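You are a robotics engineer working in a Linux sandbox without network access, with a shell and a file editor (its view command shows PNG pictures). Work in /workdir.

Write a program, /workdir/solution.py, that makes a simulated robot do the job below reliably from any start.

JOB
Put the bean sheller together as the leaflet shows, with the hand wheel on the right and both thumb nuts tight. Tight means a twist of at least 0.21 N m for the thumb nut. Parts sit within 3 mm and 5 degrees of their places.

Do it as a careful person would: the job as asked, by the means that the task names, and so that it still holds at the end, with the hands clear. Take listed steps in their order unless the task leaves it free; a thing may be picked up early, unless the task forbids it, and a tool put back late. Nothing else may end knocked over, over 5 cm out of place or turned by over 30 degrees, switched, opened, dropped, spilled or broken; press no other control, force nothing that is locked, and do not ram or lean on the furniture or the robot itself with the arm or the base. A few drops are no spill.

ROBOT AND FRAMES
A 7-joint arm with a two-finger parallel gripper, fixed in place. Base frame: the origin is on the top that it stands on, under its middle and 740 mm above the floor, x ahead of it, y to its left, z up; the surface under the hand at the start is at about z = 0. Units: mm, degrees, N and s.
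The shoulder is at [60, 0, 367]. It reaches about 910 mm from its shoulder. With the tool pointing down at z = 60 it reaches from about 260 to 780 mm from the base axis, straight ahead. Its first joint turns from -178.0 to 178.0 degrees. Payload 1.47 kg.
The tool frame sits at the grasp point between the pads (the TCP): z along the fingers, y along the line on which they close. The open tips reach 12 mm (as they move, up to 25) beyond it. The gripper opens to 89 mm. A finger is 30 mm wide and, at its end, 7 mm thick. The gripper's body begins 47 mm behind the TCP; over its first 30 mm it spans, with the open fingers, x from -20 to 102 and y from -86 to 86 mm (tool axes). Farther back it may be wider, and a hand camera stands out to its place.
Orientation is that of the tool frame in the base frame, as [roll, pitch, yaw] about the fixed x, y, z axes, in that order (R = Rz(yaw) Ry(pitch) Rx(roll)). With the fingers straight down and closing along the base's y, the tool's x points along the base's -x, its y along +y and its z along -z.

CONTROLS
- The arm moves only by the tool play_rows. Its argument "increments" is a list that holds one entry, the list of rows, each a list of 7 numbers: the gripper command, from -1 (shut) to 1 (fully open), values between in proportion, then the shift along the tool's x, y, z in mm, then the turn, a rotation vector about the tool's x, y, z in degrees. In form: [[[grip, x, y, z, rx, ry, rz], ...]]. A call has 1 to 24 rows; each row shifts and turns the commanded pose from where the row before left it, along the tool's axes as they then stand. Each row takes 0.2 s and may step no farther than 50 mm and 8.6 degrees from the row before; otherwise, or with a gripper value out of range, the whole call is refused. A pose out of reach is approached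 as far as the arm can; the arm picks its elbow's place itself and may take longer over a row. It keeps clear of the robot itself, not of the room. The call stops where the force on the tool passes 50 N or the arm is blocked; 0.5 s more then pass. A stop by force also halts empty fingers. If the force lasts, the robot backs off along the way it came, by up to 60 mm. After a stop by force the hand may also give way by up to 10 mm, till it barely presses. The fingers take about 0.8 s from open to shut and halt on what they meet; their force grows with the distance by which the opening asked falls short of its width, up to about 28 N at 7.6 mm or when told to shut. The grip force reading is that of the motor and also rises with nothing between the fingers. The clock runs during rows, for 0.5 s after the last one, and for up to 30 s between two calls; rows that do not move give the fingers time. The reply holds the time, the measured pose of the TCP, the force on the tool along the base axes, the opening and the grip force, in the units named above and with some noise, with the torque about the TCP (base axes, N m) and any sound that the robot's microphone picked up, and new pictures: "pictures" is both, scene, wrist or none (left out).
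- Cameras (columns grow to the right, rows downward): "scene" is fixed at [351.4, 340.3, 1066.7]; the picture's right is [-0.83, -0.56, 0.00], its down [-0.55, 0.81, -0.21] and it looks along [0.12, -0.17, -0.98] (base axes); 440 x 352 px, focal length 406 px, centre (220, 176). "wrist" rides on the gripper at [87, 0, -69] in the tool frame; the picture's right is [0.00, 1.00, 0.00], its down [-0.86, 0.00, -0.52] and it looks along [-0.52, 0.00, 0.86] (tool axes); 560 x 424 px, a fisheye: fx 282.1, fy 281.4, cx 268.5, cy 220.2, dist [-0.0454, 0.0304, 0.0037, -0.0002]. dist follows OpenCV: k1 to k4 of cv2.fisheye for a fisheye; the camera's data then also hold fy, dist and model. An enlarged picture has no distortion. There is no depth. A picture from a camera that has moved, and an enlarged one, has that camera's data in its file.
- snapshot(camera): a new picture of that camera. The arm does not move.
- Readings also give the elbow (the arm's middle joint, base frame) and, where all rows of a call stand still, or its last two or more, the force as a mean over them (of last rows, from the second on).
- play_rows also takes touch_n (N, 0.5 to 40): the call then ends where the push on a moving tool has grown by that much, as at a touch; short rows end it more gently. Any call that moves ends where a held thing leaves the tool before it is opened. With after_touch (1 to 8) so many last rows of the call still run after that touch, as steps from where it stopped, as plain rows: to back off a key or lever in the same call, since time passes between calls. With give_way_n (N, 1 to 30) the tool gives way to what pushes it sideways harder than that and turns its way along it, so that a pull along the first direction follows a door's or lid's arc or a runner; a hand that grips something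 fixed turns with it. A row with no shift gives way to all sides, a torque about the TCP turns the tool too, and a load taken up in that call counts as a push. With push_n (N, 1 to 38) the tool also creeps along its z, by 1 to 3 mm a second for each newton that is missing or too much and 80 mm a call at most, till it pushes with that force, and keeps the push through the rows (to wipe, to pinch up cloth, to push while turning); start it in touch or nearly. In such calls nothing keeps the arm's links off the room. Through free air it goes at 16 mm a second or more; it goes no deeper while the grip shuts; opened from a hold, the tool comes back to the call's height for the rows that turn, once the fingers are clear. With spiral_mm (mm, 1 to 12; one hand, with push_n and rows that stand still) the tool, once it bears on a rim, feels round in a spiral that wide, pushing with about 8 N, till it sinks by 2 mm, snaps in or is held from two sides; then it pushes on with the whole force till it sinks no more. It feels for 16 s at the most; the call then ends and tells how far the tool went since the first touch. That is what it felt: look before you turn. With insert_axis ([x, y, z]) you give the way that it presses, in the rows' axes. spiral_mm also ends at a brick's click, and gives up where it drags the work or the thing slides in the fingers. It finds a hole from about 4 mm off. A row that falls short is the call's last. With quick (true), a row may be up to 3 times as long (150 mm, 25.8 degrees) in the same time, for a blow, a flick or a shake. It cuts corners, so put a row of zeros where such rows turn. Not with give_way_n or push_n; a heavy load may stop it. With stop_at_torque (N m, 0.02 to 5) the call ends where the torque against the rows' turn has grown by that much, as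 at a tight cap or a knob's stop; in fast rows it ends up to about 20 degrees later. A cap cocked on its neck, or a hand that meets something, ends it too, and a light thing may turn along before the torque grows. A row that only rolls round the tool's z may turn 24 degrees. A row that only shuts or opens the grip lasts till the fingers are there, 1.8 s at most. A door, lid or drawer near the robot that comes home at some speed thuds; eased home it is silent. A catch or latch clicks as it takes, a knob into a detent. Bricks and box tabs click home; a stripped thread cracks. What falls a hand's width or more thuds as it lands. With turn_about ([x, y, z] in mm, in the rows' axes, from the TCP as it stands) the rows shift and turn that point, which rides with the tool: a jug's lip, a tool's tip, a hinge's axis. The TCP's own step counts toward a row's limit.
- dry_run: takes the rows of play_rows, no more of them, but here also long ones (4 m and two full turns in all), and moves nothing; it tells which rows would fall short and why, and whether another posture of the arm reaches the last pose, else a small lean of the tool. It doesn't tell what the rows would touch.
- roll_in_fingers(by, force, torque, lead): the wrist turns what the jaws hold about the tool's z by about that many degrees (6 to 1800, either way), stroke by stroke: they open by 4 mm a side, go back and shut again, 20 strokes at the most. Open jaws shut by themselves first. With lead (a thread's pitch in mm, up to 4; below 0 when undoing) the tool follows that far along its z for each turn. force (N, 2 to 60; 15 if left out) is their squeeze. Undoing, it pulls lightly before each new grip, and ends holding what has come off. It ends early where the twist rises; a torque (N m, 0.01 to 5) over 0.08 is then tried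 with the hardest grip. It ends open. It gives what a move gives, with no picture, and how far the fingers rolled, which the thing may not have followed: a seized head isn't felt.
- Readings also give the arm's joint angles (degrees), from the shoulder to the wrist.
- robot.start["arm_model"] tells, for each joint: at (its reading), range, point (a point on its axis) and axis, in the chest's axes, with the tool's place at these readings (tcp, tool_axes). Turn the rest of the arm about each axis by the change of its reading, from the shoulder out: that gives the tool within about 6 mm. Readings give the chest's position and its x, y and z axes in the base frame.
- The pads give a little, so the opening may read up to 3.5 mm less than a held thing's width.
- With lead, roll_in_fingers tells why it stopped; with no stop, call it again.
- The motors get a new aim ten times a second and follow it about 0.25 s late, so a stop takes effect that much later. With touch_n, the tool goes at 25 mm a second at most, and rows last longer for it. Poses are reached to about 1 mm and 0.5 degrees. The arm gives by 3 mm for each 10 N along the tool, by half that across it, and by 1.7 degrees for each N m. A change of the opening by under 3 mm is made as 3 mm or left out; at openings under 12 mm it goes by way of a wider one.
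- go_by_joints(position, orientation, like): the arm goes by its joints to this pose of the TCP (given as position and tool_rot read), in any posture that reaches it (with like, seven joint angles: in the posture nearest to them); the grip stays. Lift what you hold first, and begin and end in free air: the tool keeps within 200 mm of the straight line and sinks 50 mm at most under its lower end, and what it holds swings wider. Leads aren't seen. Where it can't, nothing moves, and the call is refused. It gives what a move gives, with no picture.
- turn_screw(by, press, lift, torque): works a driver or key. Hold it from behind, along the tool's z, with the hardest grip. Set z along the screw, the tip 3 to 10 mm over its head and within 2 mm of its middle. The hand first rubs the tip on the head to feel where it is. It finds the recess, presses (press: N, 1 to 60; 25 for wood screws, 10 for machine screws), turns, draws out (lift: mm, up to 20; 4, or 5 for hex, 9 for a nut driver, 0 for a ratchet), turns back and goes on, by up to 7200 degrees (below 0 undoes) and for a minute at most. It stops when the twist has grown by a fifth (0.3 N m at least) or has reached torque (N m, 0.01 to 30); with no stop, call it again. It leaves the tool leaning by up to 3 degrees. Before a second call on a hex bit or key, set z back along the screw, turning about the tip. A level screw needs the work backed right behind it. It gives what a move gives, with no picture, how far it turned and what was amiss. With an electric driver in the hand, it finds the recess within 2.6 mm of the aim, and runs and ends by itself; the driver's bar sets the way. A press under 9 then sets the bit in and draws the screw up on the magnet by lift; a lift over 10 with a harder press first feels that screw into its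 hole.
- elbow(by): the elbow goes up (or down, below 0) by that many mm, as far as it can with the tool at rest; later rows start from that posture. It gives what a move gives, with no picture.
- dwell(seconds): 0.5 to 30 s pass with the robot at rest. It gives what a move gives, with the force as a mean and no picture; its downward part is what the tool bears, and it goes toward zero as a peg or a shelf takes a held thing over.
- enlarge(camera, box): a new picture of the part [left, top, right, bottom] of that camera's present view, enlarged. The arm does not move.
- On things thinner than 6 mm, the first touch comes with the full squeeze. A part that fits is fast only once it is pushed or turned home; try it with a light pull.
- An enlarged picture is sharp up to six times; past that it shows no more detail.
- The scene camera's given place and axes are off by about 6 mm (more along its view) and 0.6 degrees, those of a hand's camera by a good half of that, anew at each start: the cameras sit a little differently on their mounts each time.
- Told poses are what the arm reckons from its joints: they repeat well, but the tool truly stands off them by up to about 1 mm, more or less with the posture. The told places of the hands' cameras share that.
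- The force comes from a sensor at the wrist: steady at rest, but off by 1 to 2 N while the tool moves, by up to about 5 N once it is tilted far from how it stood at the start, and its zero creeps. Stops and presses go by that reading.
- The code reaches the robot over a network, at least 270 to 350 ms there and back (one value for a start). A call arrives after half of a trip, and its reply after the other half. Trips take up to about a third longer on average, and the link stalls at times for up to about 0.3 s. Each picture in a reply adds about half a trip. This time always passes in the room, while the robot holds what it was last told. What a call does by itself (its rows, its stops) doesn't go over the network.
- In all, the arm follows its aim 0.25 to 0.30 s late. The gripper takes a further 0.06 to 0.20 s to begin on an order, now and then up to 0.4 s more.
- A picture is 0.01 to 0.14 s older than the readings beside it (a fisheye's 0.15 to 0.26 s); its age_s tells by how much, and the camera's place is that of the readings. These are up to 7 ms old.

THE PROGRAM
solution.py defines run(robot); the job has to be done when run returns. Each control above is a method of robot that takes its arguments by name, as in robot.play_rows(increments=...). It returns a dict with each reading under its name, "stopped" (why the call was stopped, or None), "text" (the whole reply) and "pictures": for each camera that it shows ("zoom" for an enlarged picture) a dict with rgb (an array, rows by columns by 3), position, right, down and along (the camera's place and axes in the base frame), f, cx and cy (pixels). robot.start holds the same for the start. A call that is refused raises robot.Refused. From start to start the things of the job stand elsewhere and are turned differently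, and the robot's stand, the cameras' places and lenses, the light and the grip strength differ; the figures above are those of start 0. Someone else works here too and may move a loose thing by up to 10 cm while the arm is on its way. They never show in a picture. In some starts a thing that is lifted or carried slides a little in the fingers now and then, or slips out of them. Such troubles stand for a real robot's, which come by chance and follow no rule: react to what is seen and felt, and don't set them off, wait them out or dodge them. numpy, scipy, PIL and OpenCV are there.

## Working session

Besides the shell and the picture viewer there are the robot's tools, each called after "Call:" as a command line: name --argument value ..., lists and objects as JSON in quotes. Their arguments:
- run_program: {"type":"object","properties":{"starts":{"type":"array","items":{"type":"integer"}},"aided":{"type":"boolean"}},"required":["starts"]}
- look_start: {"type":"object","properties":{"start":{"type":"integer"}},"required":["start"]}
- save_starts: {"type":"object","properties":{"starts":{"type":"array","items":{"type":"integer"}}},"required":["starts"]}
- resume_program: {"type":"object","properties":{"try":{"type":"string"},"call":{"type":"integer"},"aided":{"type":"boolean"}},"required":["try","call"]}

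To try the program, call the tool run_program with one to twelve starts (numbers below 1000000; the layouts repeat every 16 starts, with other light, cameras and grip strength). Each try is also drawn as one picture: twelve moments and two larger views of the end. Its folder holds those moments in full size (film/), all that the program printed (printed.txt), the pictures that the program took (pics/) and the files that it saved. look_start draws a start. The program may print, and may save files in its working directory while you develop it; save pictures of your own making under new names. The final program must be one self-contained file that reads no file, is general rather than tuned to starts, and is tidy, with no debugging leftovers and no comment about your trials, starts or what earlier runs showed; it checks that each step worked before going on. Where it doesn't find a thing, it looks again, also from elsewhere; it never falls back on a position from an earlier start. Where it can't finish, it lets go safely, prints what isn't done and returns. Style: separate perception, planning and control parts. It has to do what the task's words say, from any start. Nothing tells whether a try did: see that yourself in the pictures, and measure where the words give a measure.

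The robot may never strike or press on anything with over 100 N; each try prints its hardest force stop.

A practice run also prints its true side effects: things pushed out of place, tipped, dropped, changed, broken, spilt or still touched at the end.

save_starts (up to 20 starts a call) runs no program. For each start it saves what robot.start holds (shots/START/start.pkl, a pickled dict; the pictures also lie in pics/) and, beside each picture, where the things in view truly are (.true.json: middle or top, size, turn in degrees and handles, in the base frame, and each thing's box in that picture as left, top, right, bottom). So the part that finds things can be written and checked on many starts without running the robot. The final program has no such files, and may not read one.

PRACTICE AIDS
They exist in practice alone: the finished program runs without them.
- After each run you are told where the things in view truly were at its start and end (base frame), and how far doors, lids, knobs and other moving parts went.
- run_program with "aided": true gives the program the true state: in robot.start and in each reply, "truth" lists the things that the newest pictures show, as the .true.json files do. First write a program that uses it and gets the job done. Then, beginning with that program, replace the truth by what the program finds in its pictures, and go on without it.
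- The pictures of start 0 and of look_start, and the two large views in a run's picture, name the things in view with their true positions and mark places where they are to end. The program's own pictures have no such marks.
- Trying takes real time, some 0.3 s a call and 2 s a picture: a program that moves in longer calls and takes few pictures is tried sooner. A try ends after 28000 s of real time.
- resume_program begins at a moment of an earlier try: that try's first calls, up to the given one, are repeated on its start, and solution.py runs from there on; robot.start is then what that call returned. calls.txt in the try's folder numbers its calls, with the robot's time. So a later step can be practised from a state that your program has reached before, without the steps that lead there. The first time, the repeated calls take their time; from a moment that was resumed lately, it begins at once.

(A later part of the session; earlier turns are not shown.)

```bash
cd /workdir && cat src/20_vision.py src/22_fit.py src/40_kin.py; cat pv.py; cat dev/tap.py
```

```text
# --------------------------------------------------------------------------
# Perception: pictures and edge fitting
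# --------------------------------------------------------------------------

class Camera:
    """A camera's lens and told pose; `mount` corrects the latter."""

    def __init__(self, picture, mount=None):
        axes = np.array([picture["right"], picture["down"], picture["along"]], float).T
        self.told = pose(picture["position"], Rotation.from_matrix(axes).as_matrix())
        self.mount = np.eye(4) if mount is None else mount
        self.focal = np.array([picture["f"], picture.get("fy", picture["f"])], float)
        self.centre = np.array([picture["cx"], picture["cy"]], float) - 0.5
        self.fisheye = picture["dist"] if picture.get("model") == "fisheye" else None
        self.size = np.array(picture["rgb"].shape[1::-1])

    @property
    def camera(self):
        return self.told @ self.mount

    def _bend(self, angle):
        return angle * (1 + sum(k * angle ** (2 * i + 2) for i, k in enumerate(self.fisheye)))

    def project(self, points):
        local = carry(inverse(self.camera), points)
        if self.fisheye is None:
            flat = local[..., :2] / np.maximum(local[..., 2:], 1e-3)
        else:
            off_axis = np.maximum(np.linalg.norm(local[..., :2], axis=-1, keepdims=True), 1e-9)
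            flat = local[..., :2] / off_axis * self._bend(np.arctan2(off_axis, local[..., 2:]))
        return flat * self.focal + self.centre

    def rays(self, pixels):
        flat = (np.asarray(pixels, float) - self.centre) / self.focal
        if self.fisheye is None:
            local = unit(np.concatenate([flat, np.ones_like(flat[..., :1])], -1))
        else:
            angles = np.linspace(0, 1.6, 400)
            angle = np.interp(np.linalg.norm(flat, axis=-1, keepdims=True), self._bend(angles), angles)
            local = np.concatenate([unit(flat) * np.sin(angle), np.cos(angle)], -1)
        return local @ self.camera[:3, :3].T

    def on_level(self, pixels, height):
        """Where the pixels' rays meet the level plane at that height."""
        eye, rays = self.camera[:3, 3], self.rays(pixels)
        return eye + rays * ((height - eye[2]) / np.minimum(rays[..., 2:], -1e-3))

    def shows(self, pixels, border=0):
        return ((pixels >= border) & (pixels <= self.size - 1 - border)).all(-1)

    def pixels_per_mm(self, point):
        return self.focal[0] / np.linalg.norm(point - self.camera[:3, 3])

    def resized(self, factor):
        """The same camera with fewer or more pixels."""
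        other = copy.copy(self)
        other.size = np.round(self.size * factor).astype(int)
        factors = other.size / self.size
        other.focal, other.centre = self.focal * factors, (self.centre + 0.5) * factors - 0.5
        return other


class View(Camera):
    """A picture with its camera, and the (shape, pose) pairs of the hand that block the view."""

    def __init__(self, picture, mount=None, hidden_by=()):
        super().__init__(picture, mount)
        self.rgb = picture["rgb"]
        self.hidden_by = list(hidden_by)
        self.smooth = cv2.GaussianBlur(self.rgb.astype(np.float32), (0, 0), 0.9)
        self.edge_fields = {}

    def sample(self, pixels, image=None):
        pixels = pixels.astype(np.float32)
        return cv2.remap(self.smooth if image is None else image, pixels[..., 0], pixels[..., 1],
                         cv2.INTER_LINEAR, borderMode=cv2.BORDER_REPLICATE)

    @cached_property
    def outside(self):
        """The pixels beyond the rim of the fisheye's round picture."""
        rows, columns = np.indices(self.rgb.shape[:2])
        return (np.hypot(columns - self.centre[0], rows - self.centre[1]) > 1.03 * self.focal[0]) & (self.fisheye is not None)

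    def edge_field(self, slack):
        slack = 1.5 * 1.4 ** max(round(np.log(slack / 1.5) / np.log(1.4)), 0)
        if slack not in self.edge_fields:
            self.edge_fields[slack] = EdgeField(self, slack)
        return self.edge_fields[slack]


def depth_along(bodies, eye, rays):
    """The nearest hit of each ray on any of the (shape, pose) pairs."""
    depth = np.full(len(rays), np.inf)
    for shape, place in bodies:
        towards = carry(place, shape.middle) - eye
        near = np.linalg.norm(np.cross(rays, towards), axis=1) < shape.radius
        if near.any():
            hits, _ = shape.cast(carry(inverse(place), eye), rays[near] @ place[:3, :3])
            depth[near] = np.minimum(depth[near], hits)
    return depth


@dataclass
class Outline:
    """Points on the edges that a shape should show in a view, in the shape's frame."""
    points: np.ndarray
    tangents: np.ndarray
    contour: np.ndarray
    edge: np.ndarray
    share: np.ndarray


def outline(shape, place, view, others=(), spacing=7.0):
    eye = carry(inverse(place), view.camera[:3, 3])
    start, end = shape.corners[shape.edges[:, 0]], shape.corners[shape.edges[:, 1]]
    facing = np.einsum("ijk,ik->ij", shape.edge_normals, eye - start) > 0
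    wanted = (facing[:, 0] != facing[:, 1]) | (facing.all(1) & (shape.sharp | shape.drawn))
    lengths = np.linalg.norm(np.cross(end - start, unit(start - eye)), axis=1) * wanted
    scale = view.pixels_per_mm(carry(place, shape.middle))
    ends = np.cumsum(lengths)
    marks = np.arange(0.37, ends[-1], max(spacing / scale, ends[-1] / 1500))
    edge = np.searchsorted(ends, marks)
    share = 1 - (ends[edge] - marks) / lengths[edge]
    points = start[edge] + (end - start)[edge] * share[:, None]
    tangents = unit(end - start)[edge]
    keep = view.shows(view.project(carry(place, points)), 4)
    points, tangents, edge, share = points[keep], tangents[keep], edge[keep], share[keep]

    distance = np.linalg.norm(points - eye, axis=1)
    across = unit(np.cross(tangents, points - eye)) * 0.08
    left, left_normal = shape.cast(eye, unit(points + across - eye))
    right, right_normal = shape.cast(eye, unit(points - across - eye))
    with np.errstate(invalid="ignore"):
        step = np.abs(left - right) > 2.0
    crease = np.einsum("ij,ij->i", left_normal, right_normal) < 0.8
    keep = (np.maximum(left, right) > distance - 0.4) & (step | crease | shape.drawn[edge])
    covered = depth_along(list(others) + view.hidden_by, view.camera[:3, 3],
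                          unit(points - eye) @ place[:3, :3].T)
    keep &= covered > distance - 0.5
    contour = np.isinf(np.maximum(left, right))
    return Outline(points[keep], tangents[keep], contour[keep], edge[keep], share[keep])


class EdgeMatch:
    """The picture's edges that lie near an outline, searched across each of its points."""
    KEPT = 3
    LEAST_CONTRAST = 0.011

    def __init__(self, view, lines, place, reach):
        self.view, self.lines = view, lines
        points = carry(place, lines.points)
        self.origin = view.project(points)
        along = unit(view.project(points + 0.1 * lines.tangents @ place[:3, :3].T) - self.origin)
        self.normal = along[:, ::-1] * (1, -1)
        steps = np.arange(-np.ceil(reach) - 2, np.ceil(reach) + 2.1)
        grid = self.origin[:, None] + self.normal[:, None] * steps[:, None]
        profile = sum(view.sample(grid + along[:, None] * slide) for slide in (-3, -1.5, 0, 1.5, 3)) / 5
        slope = np.linalg.norm(profile[:, 2:] - profile[:, :-2], axis=2) / 2
        level = np.linalg.norm(profile[:, 1:-1], axis=2)[:, 1:-1] + 60
        before, here, after = slope[:, :-2], slope[:, 1:-1], slope[:, 2:]
        contrast = np.where((here >= before) & (here > after), here / level, 0)
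        offsets = steps[2:-2] + 0.5 * (before - after) / np.minimum(before - 2 * here + after, -1e-6)
        best = np.argsort(-contrast, axis=1)[:, :self.KEPT]
        self.offsets = np.take_along_axis(offsets, best, 1)
        contrast = np.take_along_axis(contrast, best, 1)
        self.strength = np.where(contrast > self.LEAST_CONTRAST,
                                 np.minimum(contrast / 0.04, 1) * np.sqrt(contrast / (contrast[:, :1] + 1e-9)), 0)

    def residuals(self, place, spread):
        """Each point's miss in pixels and its weight; spread is the miss still expected."""
        moved = np.einsum("ij,ij->i", self.view.project(carry(place, self.lines.points)) - self.origin,
                          self.normal)
        misses = self.offsets - moved[:, None]
        weights = self.strength * np.exp(-0.5 * (misses / spread) ** 2)
        pick = weights.argmax(1)[:, None]
        return np.take_along_axis(misses, pick, 1)[:, 0], np.take_along_axis(weights, pick, 1)[:, 0]

    def gradient(self, place):
        """How each point's pixel moves across its edge per mm that it shifts in the base frame."""
        points = carry(place, self.lines.points)
        here = self.view.project(points)
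        return np.stack([np.einsum("ij,ij->i", self.view.project(points + 0.01 * axis) - here, self.normal)
                         for axis in np.eye(3)], 1) / 0.01


class EdgeField:
    """How well each place of a picture suits an edge of each direction, within `slack` pixels."""
    DIRECTIONS = 8

    def __init__(self, view, slack):
        self.view = view
        self.shrink = min(1.0, 1.5 / slack)
        small = cv2.resize(view.smooth, None, fx=self.shrink, fy=self.shrink, interpolation=cv2.INTER_AREA)
        level = np.linalg.norm(small, axis=2) + 60
        along_x, along_y = (cv2.Sobel(small, -1, *order) / 8 for order in ((1, 0), (0, 1)))
        whole = (along_x ** 2 + along_y ** 2).sum(2) + 1e-6
        maps = []
        for angle in np.arange(self.DIRECTIONS) * np.pi / self.DIRECTIONS:
            power = ((np.cos(angle) * along_x + np.sin(angle) * along_y) ** 2).sum(2)
            contrast = np.sqrt(power) / level
            suits = (contrast ** 2 / (contrast ** 2 + 0.025 ** 2) * (power / whole) ** 3).astype(np.float32)
            maps.append(cv2.GaussianBlur(suits, (0, 0), 0.6 * slack * self.shrink))
        self.maps = np.array(maps)

    def scores(self, lines, place, shifts):
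        """The mean suit of an outline for each of several small shifts from a pose."""
        points = carry(place, lines.points)
        along = self.view.project(points + 0.1 * lines.tangents @ place[:3, :3].T) - self.view.project(points)
        direction = np.round(np.arctan2(along[:, 0], -along[:, 1]) / np.pi * self.DIRECTIONS).astype(int)
        pixels = self.view.project(points + shifts[:, None])
        cells = np.clip(((pixels + 0.5) * self.shrink).astype(int), 0, np.array(self.maps.shape[:0:-1]) - 1)
        return self.maps[direction % self.DIRECTIONS, cells[..., 1], cells[..., 0]].mean(1)


# --------------------------------------------------------------------------
# Perception: the pose of a known shape
# --------------------------------------------------------------------------

@dataclass
class Leeway:
    """How far a pose may be off, along and about given axes; their z is the normal of its plane of play."""
    shifts: tuple
    turns: tuple
    axes: np.ndarray = field(default_factory=lambda: np.eye(3))

    def stiffness(self):
        both = np.kron(np.eye(2), self.axes)
        return both @ np.diag(np.r_[self.shifts, np.radians(self.turns)] ** -2.0) @ both.T


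CONVINCING = 0.45  # the share of a shape's edges that a picture has to bear out
ON_TABLE = Leeway((5, 5, 0.3), (0.1, 0.1, 5))
ANYHOW = Leeway((5, 5, 5), (3, 3, 3))


@dataclass
class Fit:
    """A fitted pose, the share of its edges that the pictures bear out, and what they tell of it."""
    place: np.ndarray
    support: float = 0.0
    information: np.ndarray = None


def nudged(place, pivot, step):
    return pose(pivot) @ twist(step) @ pose(-pivot) @ place


def offset_between(start, end, pivot):
    change = end @ inverse(start)
    return np.r_[carry(change, pivot) - pivot, rotation_vector(change)]


def search(shape, place, view, others, reach, swing, axes=np.eye(3)):
    """The pose within reach (mm) and swing (degrees) in a plane whose outline suits the picture best."""
    pivot = carry(place, shape.middle)
    scale = view.pixels_per_mm(pivot)
    while True:
        step = reach / 6
        lines = outline(shape, place, view, others, spacing=max(6, shape.radius * scale / 18))
        if len(lines.points) < 10:
            return place
        count = int(min(np.radians(swing) * 0.7 * shape.radius / step + 0.9, 10))
        turned = [nudged(place, pivot, np.r_[0, 0, 0, axes[:, 2] * np.radians(swing) * i / max(count, 1)])
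                  for i in range(-count, count + 1)]
        shifts = box(range(-6, 7), range(-6, 7), (0,)) * step @ axes.T
        scores = np.array([view.edge_field(step * scale).scores(lines, option, shifts) for option in turned])
        best_turn, best_shift = np.unravel_index(scores.argmax(), scores.shape)
        place = pose(shifts[best_shift]) @ turned[best_turn]
        if step < 1 or step * scale < 2:
            return place
        reach, swing = 1.5 * step, 1.5 * swing / max(count, 1)


def refine(shape, start, views, others, leeway, slacks=(1.4, 0.7, 0.4)):
    """Pull a shape's outline on to the edges that lie within ever less slack (mm), against the leeway."""
    place, pivot, stiffness = start, carry(start, shape.middle), leeway.stiffness()
    for slack in slacks:
        matches = []
        for view in views:
            lines, scale = outline(shape, place, view, others), view.pixels_per_mm(pivot)
            if len(lines.points) >= 10:
                matches.append((EdgeMatch(view, lines, place, 1.5 * slack * scale + 2), scale))
        if not matches:
            return Fit(start)
        for _ in range(4):
            information, pull, borne_out = np.zeros((6, 6)), np.zeros(6), []
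            for match, scale in matches:
                misses, weights = match.residuals(place, max(0.7 * slack * scale, 1.0))
                borne_out.append(weights)
                gradient = match.gradient(place)
                rows = np.c_[gradient, np.cross(carry(place, match.lines.points) - pivot, gradient)]
                weights = weights / max(0.2 * scale, 0.7) ** 2 / max(len(weights) / 100, 2)
                information += rows.T @ (rows * weights[:, None])
                pull += rows.T @ (weights * misses)
            pull -= stiffness @ offset_between(start, place, pivot)
            place = nudged(place, pivot, np.linalg.solve(information + stiffness, pull))
    return Fit(place, float(np.concatenate(borne_out).mean()), information)


def track(shape, guess, view, others, leeway, ranges):
    """The fit near a guess. A search over a wider (reach, swing) counts only if it does clearly better."""
    best = None
    for reach, swing in ranges:
        start = search(shape, guess, view, others, reach, swing, leeway.axes) if reach else guess
        fit = refine(shape, start, [view], others, leeway)
        best = fit if best is None or fit.support > best.support + 0.04 else best
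        if best.support > 0.72:
            break
    return best


def calibrate(shape, place, views):
< truncated 91 characters >everal sides."""
    mount = np.eye(4)
    posture_error = np.linalg.inv(Leeway((0.4, 0.4, 0.4), (0.06, 0.06, 0.06)).stiffness())
    for reach in (12, 8, 6, 4, 2):
        pivot = carry(place, shape.middle)
        information, pull = np.zeros((12, 12)), np.zeros(12)
        information[:6, :6] = Leeway((4, 4, 8), (0.4, 0.4, 0.4)).stiffness()
        pull[:6] = -information[:6, :6] @ offset_between(np.eye(4), mount, np.zeros(3))
        information[6:, 6:] = Leeway((20, 20, 0.01), (0.01, 0.01, 20)).stiffness()
        for view in views:
            view.mount = mount
            fit = refine(shape, search(shape, place, view, (), reach, 2), [view], (), ANYHOW)
            if fit.support < 0.3:
                continue
            weight = np.linalg.inv(np.linalg.inv(fit.information + ANYHOW.stiffness()) + posture_error)
            axes, arm = view.camera[:3, :3], pivot - view.camera[:3, 3]
            rows = np.c_[np.block([[axes, np.cross(axes.T, arm).T], [np.zeros((3, 3)), axes]]), -np.eye(6)]
            information += rows.T @ weight @ rows
            pull -= rows.T @ weight @ offset_between(place, fit.place, pivot)
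        step = np.linalg.solve(information, pull)
        mount, place = mount @ twist(step[:6]), nudged(place, pivot, step[6:])
    return mount, place


# --------------------------------------------------------------------------
# Planning: the arm's kinematics
# --------------------------------------------------------------------------

SHOULDER = np.array([60.0, 0, 367])
JOINT_POINTS = SHOULDER + np.array([(0, 0, 0), (0, 0, 0), (0, 0, 293), (52.5, 0, 293), (-25, 0, 635.5),
                                    (-25, 0, 635.5), (-101, 0, 732.5)])
JOINT_AXES = np.array([Z, Y, Z, Y, Z, Y, Z])
JOINT_LOW = np.array([-165, -110, -165, 4, -168, -88, -166])
JOINT_HIGH = np.array([165, 112, 165, 179, 168, 168, 166])
ARM_BALLS = [(3, (52.5, 0, 293), 75), (4, (-25, 0, 380), 60), (4, (-25, 0, 470), 55), (5, (-25, 0, 560), 70),
             (5, (-25, 0, 635.5), 80), (6, (-101, 0, 635.5), 65)]
TOOL_AT_ZERO = pose(SHOULDER + (-101, 0, 882.3), np.diag([-1.0, -1, 1]))
POINTING_DOWN = pose(rotation=np.diag([-1.0, 1, -1]))
CAMERA_ON_TOOL = pose((87, 0, -68.5), unit(np.array([Y, (-0.855, 0, -0.5185), (-0.5185, 0, 0.855)])).T)


def forward(joints):
    """The tool's pose for seven joint angles, and the centres of the balls that stand for the arm."""
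    links = [np.eye(4)]
    for point, axis, angle in zip(JOINT_POINTS, JOINT_AXES, joints):
        links.append(links[-1] @ pose(point) @ turn(axis, angle) @ pose(-point))
    balls = [carry(links[link], SHOULDER + point) for link, point, _ in ARM_BALLS]
    return links[-1] @ TOOL_AT_ZERO, np.array(balls)


def postures(tool):
    """Joint angles that reach a pose, one set for each of many angles of the last joint."""
    tool_x, tool_y, along = tool[:3, :3].T
    on_axis = tool[:3, 3] - 246.8 * along
    outward = on_axis - SHOULDER
    in_plane = np.arctan2(-(outward @ tool_y), outward @ tool_x)
    last = np.tile(in_plane + np.radians(np.arange(-180, 180, 1.5)), 2)
    branch = np.repeat([1, -1], len(last) // 2)[:, None]
    offset = np.cos(last)[:, None] * tool_x - np.sin(last)[:, None] * tool_y
    sixth_axis = np.cross(offset, along)
    to_wrist = outward - 76 * offset
    span = np.linalg.norm(to_wrist, axis=1)
    upper, lower = np.hypot(293, 52.5), np.hypot(342.5, 77.5)
    with np.errstate(invalid="ignore"):
        fourth = (np.arccos((span ** 2 - upper ** 2 - lower ** 2) / (2 * upper * lower))
                  + np.arctan2(52.5, 293) + np.arctan2(77.5, 342.5))
        cos4, sin4 = np.cos(fourth)[:, None], np.sin(fourth)[:, None]
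        across, ahead = 52.5 * cos4 - 293 * sin4 - 77.5, 52.5 * sin4 + 293 * cos4 + 342.5
        flat = to_wrist - sixth_axis * np.einsum("ij,ij->i", to_wrist, sixth_axis)[:, None]
        share = ahead / np.linalg.norm(flat, axis=1, keepdims=True)
        fifth_axis = unit(flat) * share + np.cross(sixth_axis, unit(flat)) * branch * np.sqrt(1 - share ** 2)
    forearm_x = (to_wrist - fifth_axis * ahead) / across
    fourth_axis = np.cross(fifth_axis, forearm_x)
    third_axis = fifth_axis * cos4 - forearm_x * sin4

    def swing(start, end, axis):
        return np.arctan2((np.cross(start, end) * axis).sum(-1), (start * end).sum(-1))

    lean = np.where((np.cross(Z, third_axis) * fourth_axis).sum(1) >= 0, 1, -1)
    second_axis = unit(np.cross(Z, third_axis)) * lean[:, None]
    joints = wrap(np.degrees(np.stack([
        swing(Y, second_axis, Z), swing(Z, third_axis, second_axis), swing(second_axis, fourth_axis, third_axis),
        fourth, swing(fourth_axis, sixth_axis, fifth_axis), swing(fifth_axis, along, sixth_axis), last], 1)))
    return joints[((joints >= JOINT_LOW) & (joints <= JOINT_HIGH)).all(1)]


def awkwardness(joints):
    """How far postures are from the plain one: elbow up, wrist unturned, joints off their limits."""
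    joints = np.atleast_2d(joints)
    room = np.minimum(joints - JOINT_LOW, JOINT_HIGH - joints)
    return ((joints[:, 2] / 25) ** 2 + np.minimum((joints[:, 4] / 45) ** 2, 5)
            + (np.maximum(1 - room / 12, 0) ** 2).sum(1) + 0.3 * (joints[:, 6] / 150) ** 2)


def posture(tool, near=None):
    """The best joint angles for a pose, or those nearest to given ones; None if out of reach."""
    options = postures(tool)
    if not len(options):
        return None
    cost = awkwardness(options) if near is None else ((options - near) ** 2).sum(1)
    return options[cost.argmin()]


def posture_change(start, end):
    """The largest turn of a link between two postures; an upright upper arm has its two turns in common."""
    change, lean = end - start, np.radians(start[1] + end[1]) / 2
    return np.abs([change[0] + change[2] * np.cos(lean), change[1], change[2] * np.sin(lean), *change[3:]]).max()
# pv.py RUN i j k ... -> v/pv.png
from lib import *
S=load(sys.argv[1]);ims=[]
for i in map(int,sys.argv[2:]):
    im=S[i]['rgb'];k=min(500/im.shape[1],400/im.shape[0]);im=cv2.resize((255*(im/255)**.8).astype(np.uint8),None,fx=k,fy=k,interpolation=cv2.INTER_AREA)
    cv2.putText(im,f"{i} {S[i]['tag']}",(5,18),0,.55,(255,0,0),2);ims.append(im)
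save('pv',grid(ims,3))


import pickle,traceback,time
np.set_printoptions(suppress=True,precision=2,linewidth=190)
KN={'sheller frame':FRAME,'roller bearing':BEARING,'drive roller':DRIVE_ROLLER,'pressure roller':PRESSURE_ROLLER,'feed chute':CHUTE,'finger guard':GUARD,'thumb nut':NUT,'sheller leaflet':LEAFLET,'roller rest':REST}
def PT(t,z=0): return shift(t['centre'][0],t['centre'][1],z)@turn(Z,t['yaw'])
import resource
LOG=open('log.txt','w');CALLS=open('calls.pkl','wb');TAP=None
def log(*a): print(f'#{TAP.n} p{TAP.pics-1}',*a,file=LOG,flush=True)
def six(a,b,axes=np.eye(3),pivot=None):
    d=offset_between(a,b,a[:3,3] if pivot is None else pivot);return np.r_[d[:3]@axes,np.degrees(d[3:]@axes)].round(1)
class Tap:
    def __init__(s,r): s.r=r;s.start=r.start;s.Refused=r.Refused;s.n=0;s.pics=0;pickle.dump(('start',{},r.start,''),CALLS);s.last=r.start;s.truth=None;s.tag='';s.known={}
    def __getattr__(s,name):
        def f(**k):
            try: r=getattr(s.r,name)(**k)
            except s.r.Refused as e: pickle.dump((name,k,None,s.tag),CALLS);log('   REFUSED',name,str(e)[:200]);raise
            s.n+=1;pickle.dump((name,k,r,s.tag),CALLS);CALLS.flush()
            if name=='go_by_joints':
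                d=np.abs(np.array(r['joint angles'])-k['like']).max();m=np.linalg.norm(np.array(r['position'])-k['position']);dt=r['clock']-s.last['clock']
                if d>8 or m>2.5 or 'refus' in r['text']: log('   SWING',np.round(s.last['joint angles']),np.round(k['like']),np.round(r['joint angles']),round(m,1),round(dt,1))
            if 'position' in r: s.last=r
            l=s.last
            if r.get('pictures'):
                s.truth=r.get('truth')
                for t in s.truth or []:
                    if t['name'] in KN: s.known[(t['name'],tuple(np.round(np.array(t['centre'])/3)))]=t
            s.pics+=len(r.get('pictures',{}))
            if r.get('stopped') and 'as much as was asked' not in r['stopped'] and 'amount asked' not in r['stopped']: log('   STOP',name,r['stopped'][:110],r.get('force'),r.get('position'),r.get('grip_width'))
            for key in r:
                if 'sound' in key or 'heard' in key or 'micro' in key:
                    if r[key]: log('   SOUND',r[key])
            return r
        return f
def watch(cls,name,after=None,before=None):
    inner=getattr(cls,name)
    def f(s,*a,**k):
        old,TAP.tag=TAP.tag,name;b=before(s,*a) if before else None
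        try: r=inner(s,*a,**k)
        except Trouble as e: log(' TROUBLE in',name,e);raise
        except Exception: log(' EXCEPTION in',name,traceback.format_exc()[-700:]);raise
        finally: TAP.tag=old
        if after and ((out:=after(s,r,b,*a)) or name!='put_down'): log(' ',name,*out)
        return r
    setattr(cls,name,f)
LAST=[]
_refine=refine
def refine(*a,**k):
    f=_refine(*a,**k);LAST.append(round(f.support,2));return f
def sup():
    r=list(LAST);LAST.clear();return r if len(r)<4 else max(r)
watch(Scout,'measure',lambda s,r,b,th:(th.kind.name,six(b,th.place,b[:3,:3]),sup()),lambda s,th:(LAST.clear(),th.place)[1])
watch(Scout,'measure_load',lambda s,r,b:(six(b,s.world.load.place),sup()),lambda s:(LAST.clear(),s.world.load.place)[1])
watch(Scout,'align',lambda s,r,b:(six(b[0],s.world.load.place),six(b[1],s.world.frame.place,b[1][:3,:3]),sup()),lambda s:(LAST.clear(),s.world.load.place,s.world.frame.place)[1:])
watch(Scout,'inspect',lambda s,r,b,seat,pl:(six(s.world.frame.place@pl,r.place,s.world.frame.place[:3,:3]),round(r.support,2),[(t['centre'][2],t['tilt']) for t in TAP.truth or [] if KN.get(t['name']) is seat.kind and np.linalg.norm(t['centre']-carry(s.world.frame.place@seat.place,seat.kind.shape.middle))<20]),lambda *a:LAST.clear())
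watch(Scout,'calibrate',lambda s,r,b:(six(np.eye(4),s.arm.camera.mount),))
watch(Job,'fill',None,lambda s,seat,*_:log('SEAT',seat.name,TAP.last['clock']))
watch(Job,'pick',lambda s,r,b,th,ld,st:(th.middle.round(),'lean',round(angle_between(th.place[:3,2],Z)),'tilt',round(tilt(st.tool)),'cost',round(st.cost,1),'spare',round(st.spare),'w',ld.grip.width,s.arm.opening,st.joints.round()))
watch(Job,'lower',lambda s,r,b,seat,T:(r,six(T,s.arm.tool,s.world.frame.place[:3,:3]),s.arm.push[:3].round(),s.arm.joints.round()))
watch(Job,'put_down',lambda s,r,b:(s.world.things[-1].middle.round(),'lean',round(angle_between(s.world.things[-1].place[:3,2],Z)),'tilt',round(tilt(s.arm.tool))) if b else (),lambda s:s.world.load)
watch(Job,'press_home',lambda *a:())
watch(Job,'draw_up',lambda s,r,b,sw:(round(r,2),sw))
watch(Job,'tighten',lambda s,*a:())
watch(Arm,'sink_to',lambda s,r,b,T,p,play:(((carry(s.tool,p)-carry(T,p))@turn(Z,heading(T[:3,1]))[:3,:3]).round(1),TAP.n-b),lambda *a:TAP.n)
def thing_of(t):
    k=KN[t['name']];c=t['centre']
    if k is DRIVE_ROLLER: T=PT(t,36)@shift(-8) if c[2]>33 else PT(t)@k.lying(k.resting[0])
    elif k is PRESSURE_ROLLER: T=PT(t,c[2])
    else: T=PT(t,t['foot_top_z'][0])
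    return Thing(k,T)
def err(th):
    c=[t for t in TAP.known.values() if KN[t['name']] is th.kind]
    if not c: return f'{th.middle.round()} z-axis {th.place[2,2]:.1f}'
    t=min(c,key=lambda t:np.linalg.norm(th.middle[:2]-t['centre'][:2]));o=thing_of(t);per={NUT:1,FRAME:360,GUARD:360,DRIVE_ROLLER:360,LEAFLET:360}.get(th.kind,180)
    d=np.r_[th.middle-o.middle,(heading(th.place[:3,0])-t['yaw']+per/2)%per-per/2,angle_between(th.place[:3,2],o.place[:3,2])]
    return ' '.join(f'{x:.0f}' for x in d)+(f' TILT {t}' if t['tilt']>12 else '')+(' BAD' if np.abs(d).max()>4.5 and th.kind is not LEAFLET else '')
AG=[]
_agreement=agreement
def agreement(*a):
    r=_agreement(*a);AG.append(r);return r
def best_after(s,r,b,kind,fits,views,labels):
    good=[f for f in fits if f.support>.35]
    rows=sorted(((f.support+c+d,f.support,c,d,angle_between(f.place[:3,2],Z)) for f,c,d in zip(good,AG[0::2],AG[1::2])),reverse=True)
    return kind.name,len(views),(carry(fits[0].place,kind.shape.middle).round() if fits else ''),' | '.join(' '.join(f'{x:.2f}' for x in row[1:4])+f' t{row[4]:.0f}' for row in rows[:3]),'->',(f't{angle_between(r.place[:3,2],Z):.0f} '+err(r)) if r else None
watch(Chart,'_best',best_after,lambda *a:(LAST.clear(),AG.clear()))
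def survey_after(s,r,b,k):
    w=s.world;near=min([round(sh.distance(carry(t.place,t.kind.shape.skin)).min()) for sh,_ in w.clutter for t in w.things if t.kind is not LEAFLET] or [0])
    return TAP.last['clock'],'lacking',[k.name for k in s.KINDS if w.lacking(k)],'leaflets',[err(t) for t in w.of_kind(LEAFLET)],'frame',err(w.frame),'kept',sum(t in b for t in w.things),'clutter',len(w.clutter),near,'walls',[(round(heading(n)),round(o)) for n,o in w.walls]
watch(Scout,'survey',survey_after,lambda s,*a:(TAP.known.clear(),list(s.world.things))[1])
watch(Scout,'look');watch(Scout,'find')
STEPS=[]
_lever=Arm.lever
def lever(s,p):
    r=_lever(s,p);STEPS.append((s.tool[2,3],s.push[:3].copy(),r));return r
Arm.lever=lever
def slide_after(s,r,b,seat,pl,aside):
    A=s.world.frame.place[:3,:3];T=b
    return r[0],'aside',round(aside,1),' '.join(f'{T[2,3]+seat.entry-z:.1f}:{f[2]:.0f}'+(f'/{l@A[:,0]:.0f}' if f[2]>14 else '') for z,f,l in STEPS if f[2]>5)
watch(Job,'slide_in',slide_after,lambda s,seat,pl,aside:(STEPS.clear(),s.seated_tool(pl))[1])
watch(Job,'bring');watch(Job,'take_stock')
watch(Arm,'push_down',lambda s,r,b,h,*_:(round(s.tool[2,3]-h,1),s.push[:3].round(),s.opening))
STATES=open('states.pkl','wb')
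def snap(w,arm):
    return dict(things=[(t.kind.name,t.place.copy()) for t in w.things],built=[(SEATS.index(k),v.copy()) for k,v in w.built.items()],
      load=None if not w.load else (w.load.kind.name,w.load.place.copy(),w.load.kind.grips.index(w.load.grip)),mount=arm.camera.mount.copy(),tool=arm.tool.copy(),opening=arm.opening,joints=arm.joints.copy(),pics=TAP.pics,call=TAP.n,
      clutter=[(sh.low,sh.high) for sh,_ in w.clutter],edges=w.table_edges,walls=w.walls)
def dump(cls,name):
    inner=getattr(cls,name)
    def f(s,*a,**k):
        b=snap(s.world,s.arm);r=None;sc=getattr(s,'scout',s)
        arg=((a[0].kind.name,a[0].place.copy()) if name=='measure' else (SEATS.index(a[0]),a[1]) if name=='inspect' else SEATS.index(a[0]) if name in('bring','survey') else None)
        try: r=inner(s,*a,**k);return r
        finally:
            pickle.dump((name,arg,b,snap(s.world,s.arm),r.place if name=='inspect' and r else sc.palette and sc.palette.table),STATES);STATES.flush()
    setattr(cls,name,f)
for n in ('measure','measure_load','align','inspect','survey'): dump(Scout,n)
dump(Job,'bring');dump(Job,'put_down')
_run=run
def run(robot):
    global TAP
    TAP=Tap(robot)
    try: _run(TAP)
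    except Exception: log(traceback.format_exc()[-1500:]);print('crash')
    log('END',TAP.last['clock'],'cpu',round(time.process_time()),'MB',resource.getrusage(resource.RUSAGE_SELF).ru_maxrss//1024)
```

```bash
cd /workdir && grep -nE "^#7(4[0-9]|5[0-9]|6[01]) " runs/032_start188/log.txt | cut -c1-420; python3 pv.py 032_start188 128 139
```

```text
163:#748 p133   _best thumb nut 3 [ 400. -136.    8.] 0.73 0.90 0.63 t1 | 0.56 0.89 0.63 t180 | 0.56 0.90 0.63 t179 -> t180 2 1 -1 -0 180 TILT {'name': 'thumb nut', 'centre': [398.0, -137.0, 9.0], 'size': [28.0, 28.0, 18.0], 'yaw': -116.0, 'tilt': 180, 'foot_top_z': [0.0, 18.0]} BAD
164:#748 p133   survey 1135.4 lacking [] leaflets ['1 2 1 0 0'] frame 1 1 0 1 0 kept 1 clutter 203 227 walls [(180, -688), (-90, -732)]
165:#752 p134   measure thumb nut [-0.4  0.  -0.3 -0.  -0.   0.9] [0.57, 0.56]
166:#755 p135   measure thumb nut [ 0.1  0.2 -0.5 -0.  -0.  -0.4] [0.54, 0.55]
167:#759 p135   pick [ 400. -136.    9.] lean 180 tilt 0 cost 0.3 spare 11 w 27.9 27.5 [-21.  -3.  -1. 150.  -0.  33.  -6.]
168:#761 p136   measure_load [ 0.9 -0.  -1.9  0.2 -1.3  0. ] [0.51, 0.52, 0.51]
```

```bash
cd /workdir && cat p1.py p3.py st.py; cat mock.py | head -80; for s in 182 184 186 188 189; do echo == $s; grep -E "STOP" runs/032_start$s/log.txt | grep -v "left the tool" | cut -c1-220; done
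```

```text
# offline planning test on the saved "bring" states
from st import *
for run in sys.argv[1:]:
    for name,arg,b,a,r in states(run):
        if name!='bring': continue
        w=world_of(b);seat=SEATS[arg]
        if w.load or not w.of_kind(seat.kind): print(run,seat.name,'none');continue
        t0=time.time();t=plan_transfer(w,seat,[])
        odd=[f'{angle_between(p.place[:3,2],Z):.0f}@{carry(inverse(w.frame.place),p.middle).round()}' for p in w.of_kind(seat.kind) if angle_between(p.place[:3,2],Z)>10]
        if t is None or t.place is None or odd or time.time()-t0>4 or t.cost>8: print(run,seat.name,f'{time.time()-t0:.1f}s',odd,t and (round(t.cost,1),'fit' if t.place is not None else 'stage',round(tilt(t.pick.tool)),t.load.grip.width,round(t.pick.spare,1)),flush=True)
from st import *
for run in sys.argv[1:]:
  for s in states(run):
    if s[0]=='put_down' and s[2]['load']:
        w=world_of(s[2]);t0=time.time();st=plan_putting_down(w,s[2]['tool'])
        print(run,s[2]['call'],w.load.kind.name,round(time.time()-t0,1),st and (st.tool[:3,3].round(),round(tilt(st.tool)),round(st.cost,1),st.joints.round(),len(plan_route(Room(w),s[2]['joints'],st.joints,s[2]['opening'],w.load) or [])))
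from lib import *
KINDS={k.name:k for k in (FRAME,REST,LEAFLET,BEARING,DRIVE_ROLLER,PRESSURE_ROLLER,CHUTE,GUARD,NUT)}
def states(run):
    if run<'029': return pickle.load(open(f'/workdir/states/{run}.pkl','rb'))
    f=open(f'/workdir/runs/{run}/states.pkl','rb');out=[]
    while True:
        try: out.append(pickle.load(f))
        except (EOFError,pickle.UnpicklingError): return out
def world_of(s):
    w=World();w.things=[Thing(KINDS[n],p) for n,p in s['things']];w.built={SEATS[i]:p for i,p in s['built']}
    w.clutter=[(Shape([('grey',box(*zip(a,b)))]),np.eye(4)) for a,b in s['clutter']];w.table_edges=s['edges'];w.walls=s['walls']
    if s['load']: k=KINDS[s['load'][0]];w.load=Load(k,s['load'][1],k.grips[min(s['load'][2],len(k.grips)-1)])
    return w
def view(p,mount): return View(p,mount,[(hand_shape(round(p['opening'])),p['tool'])])
def six(a,b,axes=np.eye(3),pivot=None):
    d=offset_between(a,b,a[:3,3] if pivot is None else pivot);return np.r_[d[:3]@axes,np.degrees(d[3:]@axes)].round(1)
def fitim(im,w=500,h=400):
    k=min(w/im.shape[1],h/im.shape[0]);return cv2.resize(im,None,fx=k,fy=k,interpolation=cv2.INTER_AREA)
def text(im,t): cv2.putText(im,t,(5,18),0,.5,(255,0,0),2);return im
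# kinematic smoke test of the job logic
import sys,os,glob,pickle
src=''.join(open(f).read() for f in sorted(glob.glob('src/*.py'))+['dev/tap.py','dev/truth.py']);exec(compile(src,'sol','exec'))
class Refused(Exception): pass
class Mock:
    Refused=Refused
    def __init__(s,n):
        S=pickle.load(open(glob.glob(f'runs/01[14]_start{96+n}/shots.pkl')[0],'rb'));s.tr=list({(t['name'],tuple(t['centre'])):t for p in S for t in p.get('truth') or []}.values())
        s.pic=[p for p in S if p.get('model')=='fisheye'][0];s.q=TUCKED.copy();s.T=forward(s.q)[0];s.w=88.7;s.mz=0;s.turned=0;s.t=0;s.start=s.rep();s.start['pictures']={'wrist':s.p()}
    def p(s):
        C=s.T@CAMERA_ON_TOOL;return dict(s.pic,position=C[:3,3],right=C[:3,0],down=C[:3,1],along=C[:3,2])
    def rep(s,st=None): return {'clock':round(s.t),'position':s.T[:3,3],'tool_rot':Rotation.from_matrix(s.T[:3,:3]).as_euler('xyz',degrees=True),'joint angles':s.q,'force':[0,0,0],'moment':[0,0,s.mz],'grip_width':s.w,'stopped':st,'text':''}
    def play_rows(s,increments,**k):
        rows=increments[0];assert 1<=len(rows)<=24;s.t+=.8
        for r in rows:
            assert np.linalg.norm(r[1:4])<=50 and (np.linalg.norm(r[4:])<=8.6 or (abs(r[6])<=24 and r[4]==r[5]==0)),r
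            s.T=s.T@twist(np.r_[r[1:4],np.radians(r[4:])]);q=posture(s.T,s.q);s.t+=.2
            if q is None: log('UNREACHABLE',s.T[:3,3])
            else:
                if np.abs(q-s.q).max()>40: log('JUMP',s.q.round(),q.round())
                s.q=q
            s.w=max((r[0]+1)*44.4,WIDTH[0] if r[0]==-1 else 0)
        s.mz=.4 if rows[0][6]==3 and s.turned>1500 else 0
        if s.mz: s.turned=0
        if 'stop_at_torque' in k:
            s.turned+=sum(r[6] for r in rows)
            if s.turned>1500: return s.rep('torque amount asked')
        return s.rep()
    def go_by_joints(s,position,orientation,like): s.q=np.array(like);s.T=forward(s.q)[0];s.t+=3;return s.rep()
    def dwell(s,seconds): s.t+=1;return s.rep()
    def snapshot(s,camera): return {'pictures':{'wrist':s.p()},'truth':s.tr}
    def enlarge(s,camera,box): return {'pictures':{'zoom':s.p()},'truth':s.tr}
WIDTH=[0]
_pick=Job.pick
def pick(s,th,g,st): WIDTH[0]=g.grip.width;return _pick(s,th,g,st)
Job.pick=pick
search=lambda shape,place,*a,**k:place
def refine(shape,start,*a,**k): return Fit(start,.8,np.eye(6))
calibrate=lambda shape,place,views:(np.eye(4),place)
for n in eval(sys.argv[1]):
    LOG=open(f'v/mock{n}.txt','w');t0=time.time();run(Mock(n));print(n,round(time.time()-t0),os.popen(f'grep -E "TROUBLE|JUMP|UNREACH|Error|END|put_down" v/mock{n}.txt | cut -c1-150| uniq | head -6').read())
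== 182
#256 p41    STOP play_rows stopped in row 3: the force on the tool passed its limit at 50 N (the readings are from after the stop); the c [-1.0, 0.8, 2.3] [279.3, -72.5, 82.9] 18.9
== 184
#192 p42    STOP play_rows stopped in row 6: the force on the tool passed its limit at 50 N (the readings are from after the stop); the c [0.5, -0.5, 0.7] [226.8, 233.2, 81.6] 18.8
#262 p51    STOP play_rows stopped in row 4: the force on the tool passed its limit at 50 N (the readings are from after the stop); the c [0.4, -0.4, 0.5] [346.2, 221.0, 85.8] 18.8
== 186
#451 p76    STOP play_rows stopped in row 8: the force on the tool passed its limit at 67 N (the readings are from after the stop); the c [-0.2, 0.2, 0.3] [440.0, 175.0, 125.7] 13.2
== 188
#233 p42    STOP play_rows stopped in row 5: the force on the tool passed its limit at 50 N (the readings are from after the stop); the c [0.8, 0.1, -5.8] [287.2, 55.5, 81.5] 18.7
== 189
#246 p45    STOP play_rows stopped in row 8: the force on the tool passed its limit at 68 N (the readings are from after the stop); the c [0.7, -0.2, -0.7] [270.7, 139.6, 81.5] 18.9
#449 p74    STOP play_rows stopped in row 8: the force on the tool passed its limit at 51 N (the readings are from after the stop); the c [-1.1, -0.6, 2.6] [273.4, 142.3, 125.9] 13.6
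```

```bash
cd /workdir && cat b2.py; python3 b2.py 032_start189 228 250; echo; python3 b2.py 032_start186 440 456
```

```text
from lib import *
import sys
name=sys.argv[1];a,b=int(sys.argv[2]),int(sys.argv[3])
C=[(n,k,{a:b for a,b in r.items() if a!='pictures'},t) for n,k,r,t in calls(name) if r is not None]
tool=lambda r:pose(r['position'],Rotation.from_euler('xyz',r['tool_rot'],degrees=True).as_matrix())
last=None
for i,(n,k,r,t) in enumerate(C):
    if 'position' not in r: continue
    T=tool(r)
    if a<=i<=b:
        cmd=np.zeros(3);rot=np.zeros(3)
        if n=='play_rows':
            R=np.array(k['increments'][0]);cmd=last[:3,:3]@R[:,1:4].sum(0);rot=last[:3,:3]@R[:,4:].sum(0)
        print(i,n[:5],len(k['increments'][0]) if n=='play_rows' else ' ','cmd',cmd.round(1),rot.round(1),'moved',(T[:3,3]-last[:3,3]).round(1),'F',np.array(r['force']),np.array(r['joint angles']),r['stopped'] or '')
    last=T
print(C[a+3][2]['text'])
228 play_ 3 cmd [-0.   0.  -1.5] [0. 0. 0.] moved [ 0.1  0.1 -1.4] F [-5.  -2.8 12.5] [ 33.3 -15.4   0.3 172.3   0.5  23.2  42. ] 
229 play_ 2 cmd [-0.2  0.1  4.6] [0. 0. 0.] moved [-0.1 -0.1  0. ] F [-0.3 -0.4 -0.4] [ 33.3 -15.5   0.3 172.5   0.6  23.1  41.9] 
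230 dwell   cmd [0. 0. 0.] [0. 0. 0.] moved [0. 0. 0.] F [-0.2 -0.5 -0.5] [ 33.2 -15.5   0.3 172.5   0.6  23.   42. ] 
232 play_ 2 cmd [-0.  -0.1 -4. ] [0. 0. 0.] moved [ 0.1  0.1 -0.1] F [-4.2 -2.9 11.8] [ 33.2 -15.4   0.4 172.4   0.5  23.1  42. ] 
233 play_ 2 cmd [-0.7 -0.4 -4. ] [0. 0. 0.] moved [-0.1 -0.2 -3.4] F [-4.  -1.3 12.3] [ 33.2 -14.4   0.3 172.6   0.6  21.9  41.9] 
234 play_ 2 cmd [-0.6 -0.2 -4. ] [0. 0. 0.] moved [-0.2  0.1 -3.4] F [-1.9 -2.8 12.1] [ 33.1 -13.4   0.5 172.6   0.4  20.7  42.2] 
235 play_ 2 cmd [-0.3 -0.4 -4. ] [0. 0. 0.] moved [-0.1 -0.2 -3.9] F [-3.9  0.6 11.4] [ 33.2 -12.1   0.4 172.7   0.6  19.3  41.8] 
236 play_ 2 cmd [-0.6  0.1 -4. ] [0. 0. 0.] moved [-0.1  0.2 -3.8] F [-1.8 -1.7 12.1] [ 33.1 -11.    0.5 172.8   0.6  17.9  42. ] 
237 play_ 2 cmd [-0.2 -0.3 -4. ] [0. 0. 0.] moved [-0.1  0.1 -4.3] F [-1.6 -2.2 12.3] [ 33.1  -9.7   0.5 172.8   0.6  16.5  42. ] 
238 play_ 2 cmd [-0.2 -0.2 -4. ] [0. 0. 0.] moved [-0.1 -0.3 -4.1] F [-1.6 -1.7 12.1] [ 33.1  -8.2   0.6 172.8   0.6  15.1  42. ] 
239 play_ 2 cmd [-0.2 -0.2 -4. ] [0. 0. 0.] moved [ 0.   0.  -3.4] F [-0.8 -0.2 12. ] [ 33.1  -7.1   0.5 172.9   0.8  13.8  41.8] 
240 play_ 2 cmd [-0.1  0.  -4. ] [0. 0. 0.] moved [ 0.  -0.1 -4.6] F [-1.5 -1.  12.1] [ 33.1  -5.5   0.6 172.7   0.7  12.4  41.9] 
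241 play_ 2 cmd [-0.2 -0.1 -4. ] [0. 0. 0.] moved [ 0.  -0.2 -4. ] F [-1.   0.2 12.1] [ 33.1  -4.2   0.5 172.8   0.9  11.   41.7] 
242 play_ 2 cmd [-0.2  0.1 -4. ] [0. 0. 0.] moved [ 0.   0.5 -3.4] F [ 0.6 -1.  12.2] [ 33.   -3.    0.7 172.7   0.3   9.8  42.2] 
243 play_ 2 cmd [ 0.1 -0.1 -4. ] [0. 0. 0.] moved [ 0.  -0.5 -4.9] F [-0.6  0.4 12. ] [ 33.   -1.3   0.6 172.5   0.9   8.3  41.7] 
244 play_ 8 cmd [-0.1  0.1 -4. ] [0. 0. 0.] moved [-0.1  0.2 -2.7] F [-0.6 -0.6 15.5] [ 33.   -0.3   0.7 172.4   0.9   7.5  41.7] 
245 play_ 8 cmd [-0.1 -0.1 -4. ] [0. 0. 0.] moved [ 0.   0.  -0.2] F [-4.9 -1.9 29.2] [ 33.   -0.2   0.6 172.3   0.6   7.5  41.9] 
246 play_ 8 cmd [-0.7 -0.3 -4. ] [0. 0. 0.] moved [ 0.  -0.1 -3.9] F [ 0.7 -0.2 -0.7] [ 32.8   1.1   1.  172.2   1.1   6.2  41.5] stopped in row 8: the force on the tool passed its limit at 68 N (the readings are from after the stop); the commanded pose is now the measured one
247 play_ 1 cmd [0. 0. 0.] [0. 0. 0.] moved [0. 0. 0.] F [ 0.6 -0.6  0. ] [ 32.7   1.1   1.1 172.3   1.3   6.1  41.4] 
248 play_ 1 cmd [0. 0. 0.] [0. 0. 0.] moved [-0.1  0.  -0.1] F [ 0.1 -0.3 -0.3] [ 32.7   1.2   1.1 172.3   1.3   6.1  41.4] 
249 play_ 3 cmd [ 0.   0.  81.9] [0. 0. 0.] moved [-0.6 -0.6 82.1] F [ 0.  -0.2 -0.6] [ 32.3 -25.5   1.4 172.4   1.4  32.5  41.4] 
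250 dwell   cmd [0. 0. 0.] [0. 0. 0.] moved [ 0.3  0.4 -0.3] F [ 0.2 -0.2 -0.8] [ 32.4 -25.2   1.4 172.2   1.4  32.5  41.4] 
3.42 times; it has an f, cx and cy of its own

440 dwell   cmd [0. 0. 0.] [0. 0. 0.] moved [0. 0. 0.] F [-1.  -0.1 -0.2] [ 25.8  10.5  -1.1 140.1   0.4  29.5  78.2] 
441 play_ 1 cmd [ 0.   0.  -1.2] [0. 0. 0.] moved [-0.1  0.  -1.2] F [-1.  -0.1 -0.1] [ 25.8  10.6  -1.1 140.1   0.4  29.3  78.2] 
442 play_ 1 cmd [ 0.   0.  -1.2] [0. 0. 0.] moved [-0.1  0.  -0.9] F [-0.8 -0.3 -0.1] [ 25.8  10.8  -1.1 140.1   0.4  29.1  78.2] 
443 play_ 1 cmd [ 0.3  0.2 -1.2] [0. 0. 0.] moved [ 1.2  0.7 -2.2] F [-0.9 -0.1  0.2] [ 25.8  11.3  -1.1 139.9   0.4  28.8  78.2] 
444 play_ 1 cmd [-0.6 -0.4 -1.2] [0. 0. 0.] moved [-0.9 -0.8 -1.1] F [-1.2  0.   0.1] [ 25.8  11.3  -1.1 140.1   0.4  28.6  78.2] 
445 play_ 1 cmd [ 0.   0.  -1.2] [0. 0. 0.] moved [-0.2  0.2 -1. ] F [-0.8 -0.1  0. ] [ 25.8  11.5  -1.1 140.1   0.4  28.4  78.2] 
446 play_ 4 cmd [  0.    0.  -10.1] [0. 0. 0.] moved [-0.1  0.1 -2. ] F [-0.8 -0.4  0.2] [ 25.8  11.8  -1.1 140.1   0.4  28.1  78.1] stopped in row 3: the force on the tool changed by as much as was asked; the commanded pose now lies on the row's line, as far along as the tool got
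447 play_ 8 cmd [ 0.1 -0.1 -4. ] [0. 0. 0.] moved [ 0.3  0.1 -0.2] F [-4.5 -2.2  9.7] [ 25.7  11.9  -1.  140.    0.6  28.2  78. ] 
448 play_ 8 cmd [-0.6 -0.3 -4. ] [0. 0. 0.] moved [1.4 0.8 0.1] F [-4.1 -1.2 16.8] [ 25.6  12.2  -0.9 139.7   0.9  28.2  77.7] 
449 play_ 8 cmd [-0.5 -0.2 -4. ] [0. 0. 0.] moved [ 0.  -0.1 -0.3] F [-6.6 -1.6 23.5] [ 25.6  12.3  -0.9 139.6   0.9  28.3  77.7] 
450 play_ 8 cmd [-0.8 -0.2 -4. ] [0. 0. 0.] moved [-0.3 -0.1 -2.3] F [-7.8 -3.8 28.2] [ 25.8  12.6  -1.  139.6   0.6  28.1  78. ] 
451 play_ 8 cmd [-1.1 -0.5 -4. ] [0. 0. 0.] moved [ 0.1  0.1 -2. ] F [-0.2  0.2  0.3] [ 25.9  12.8  -1.1 139.8   0.4  27.5  78.1] stopped in row 8: the force on the tool passed its limit at 67 N (the readings are from after the stop); the commanded pose is now the measured one
452 play_ 1 cmd [0. 0. 0.] [0. 0. 0.] moved [ 0.4 -0.1 -0.1] F [-1.  -0.5 -0.2] [ 25.9  12.8  -1.1 139.9   0.4  27.1  78.2] 
453 play_ 1 cmd [0. 0. 0.] [0. 0. 0.] moved [0.  0.1 0. ] F [-0.9 -0.2 -0.4] [ 25.9  12.8  -1.1 139.9   0.4  27.1  78.2] 
454 play_ 2 cmd [-0.2 -0.  37.8] [0. 0. 0.] moved [-0.3  0.  38.3] F [-0.9 -0.2 -0.2] [ 26.    6.8  -1.2 139.4   0.1  33.6  78.5] 
455 play_ 1 cmd [0. 0. 0.] [0. 0. 0.] moved [ 0.1  0.1 -0.1] F [-1.  -0.3  0. ] [ 26.    6.8  -1.2 139.4   0.1  33.7  78.5] 
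456 dwell   cmd [0. 0. 0.] [0. 0. 0.] moved [0. 0. 0.] F [-1.1 -0.3 -0.2] [ 26.    6.8  -1.2 139.4   0.1  33.7  78.5] 
clock: 698.6
position: [439.7, 174.7, 134.5]
tool_rot: [-180.0, 0.0, -53.8]
force: [-0.9, -0.1, 0.2]
moment: [0.01, -0.15, 0.02]
grip_width: 13.5
grip_force: 0.1
joint angles: [25.8, 11.3, -1.1, 139.9, 0.4, 28.8, 78.2]
elbow: [157.8, 47.0, 644.0]
joints allow a turn about the tool's z of: [100.0, -300.0]
chest position: [-0.0, 0.1, 366.9]
chest axes: [[1.0, 0.0, 0.0], [0.0, 1.0, 0.0], [0.0, 0.0, 1.0]]
```

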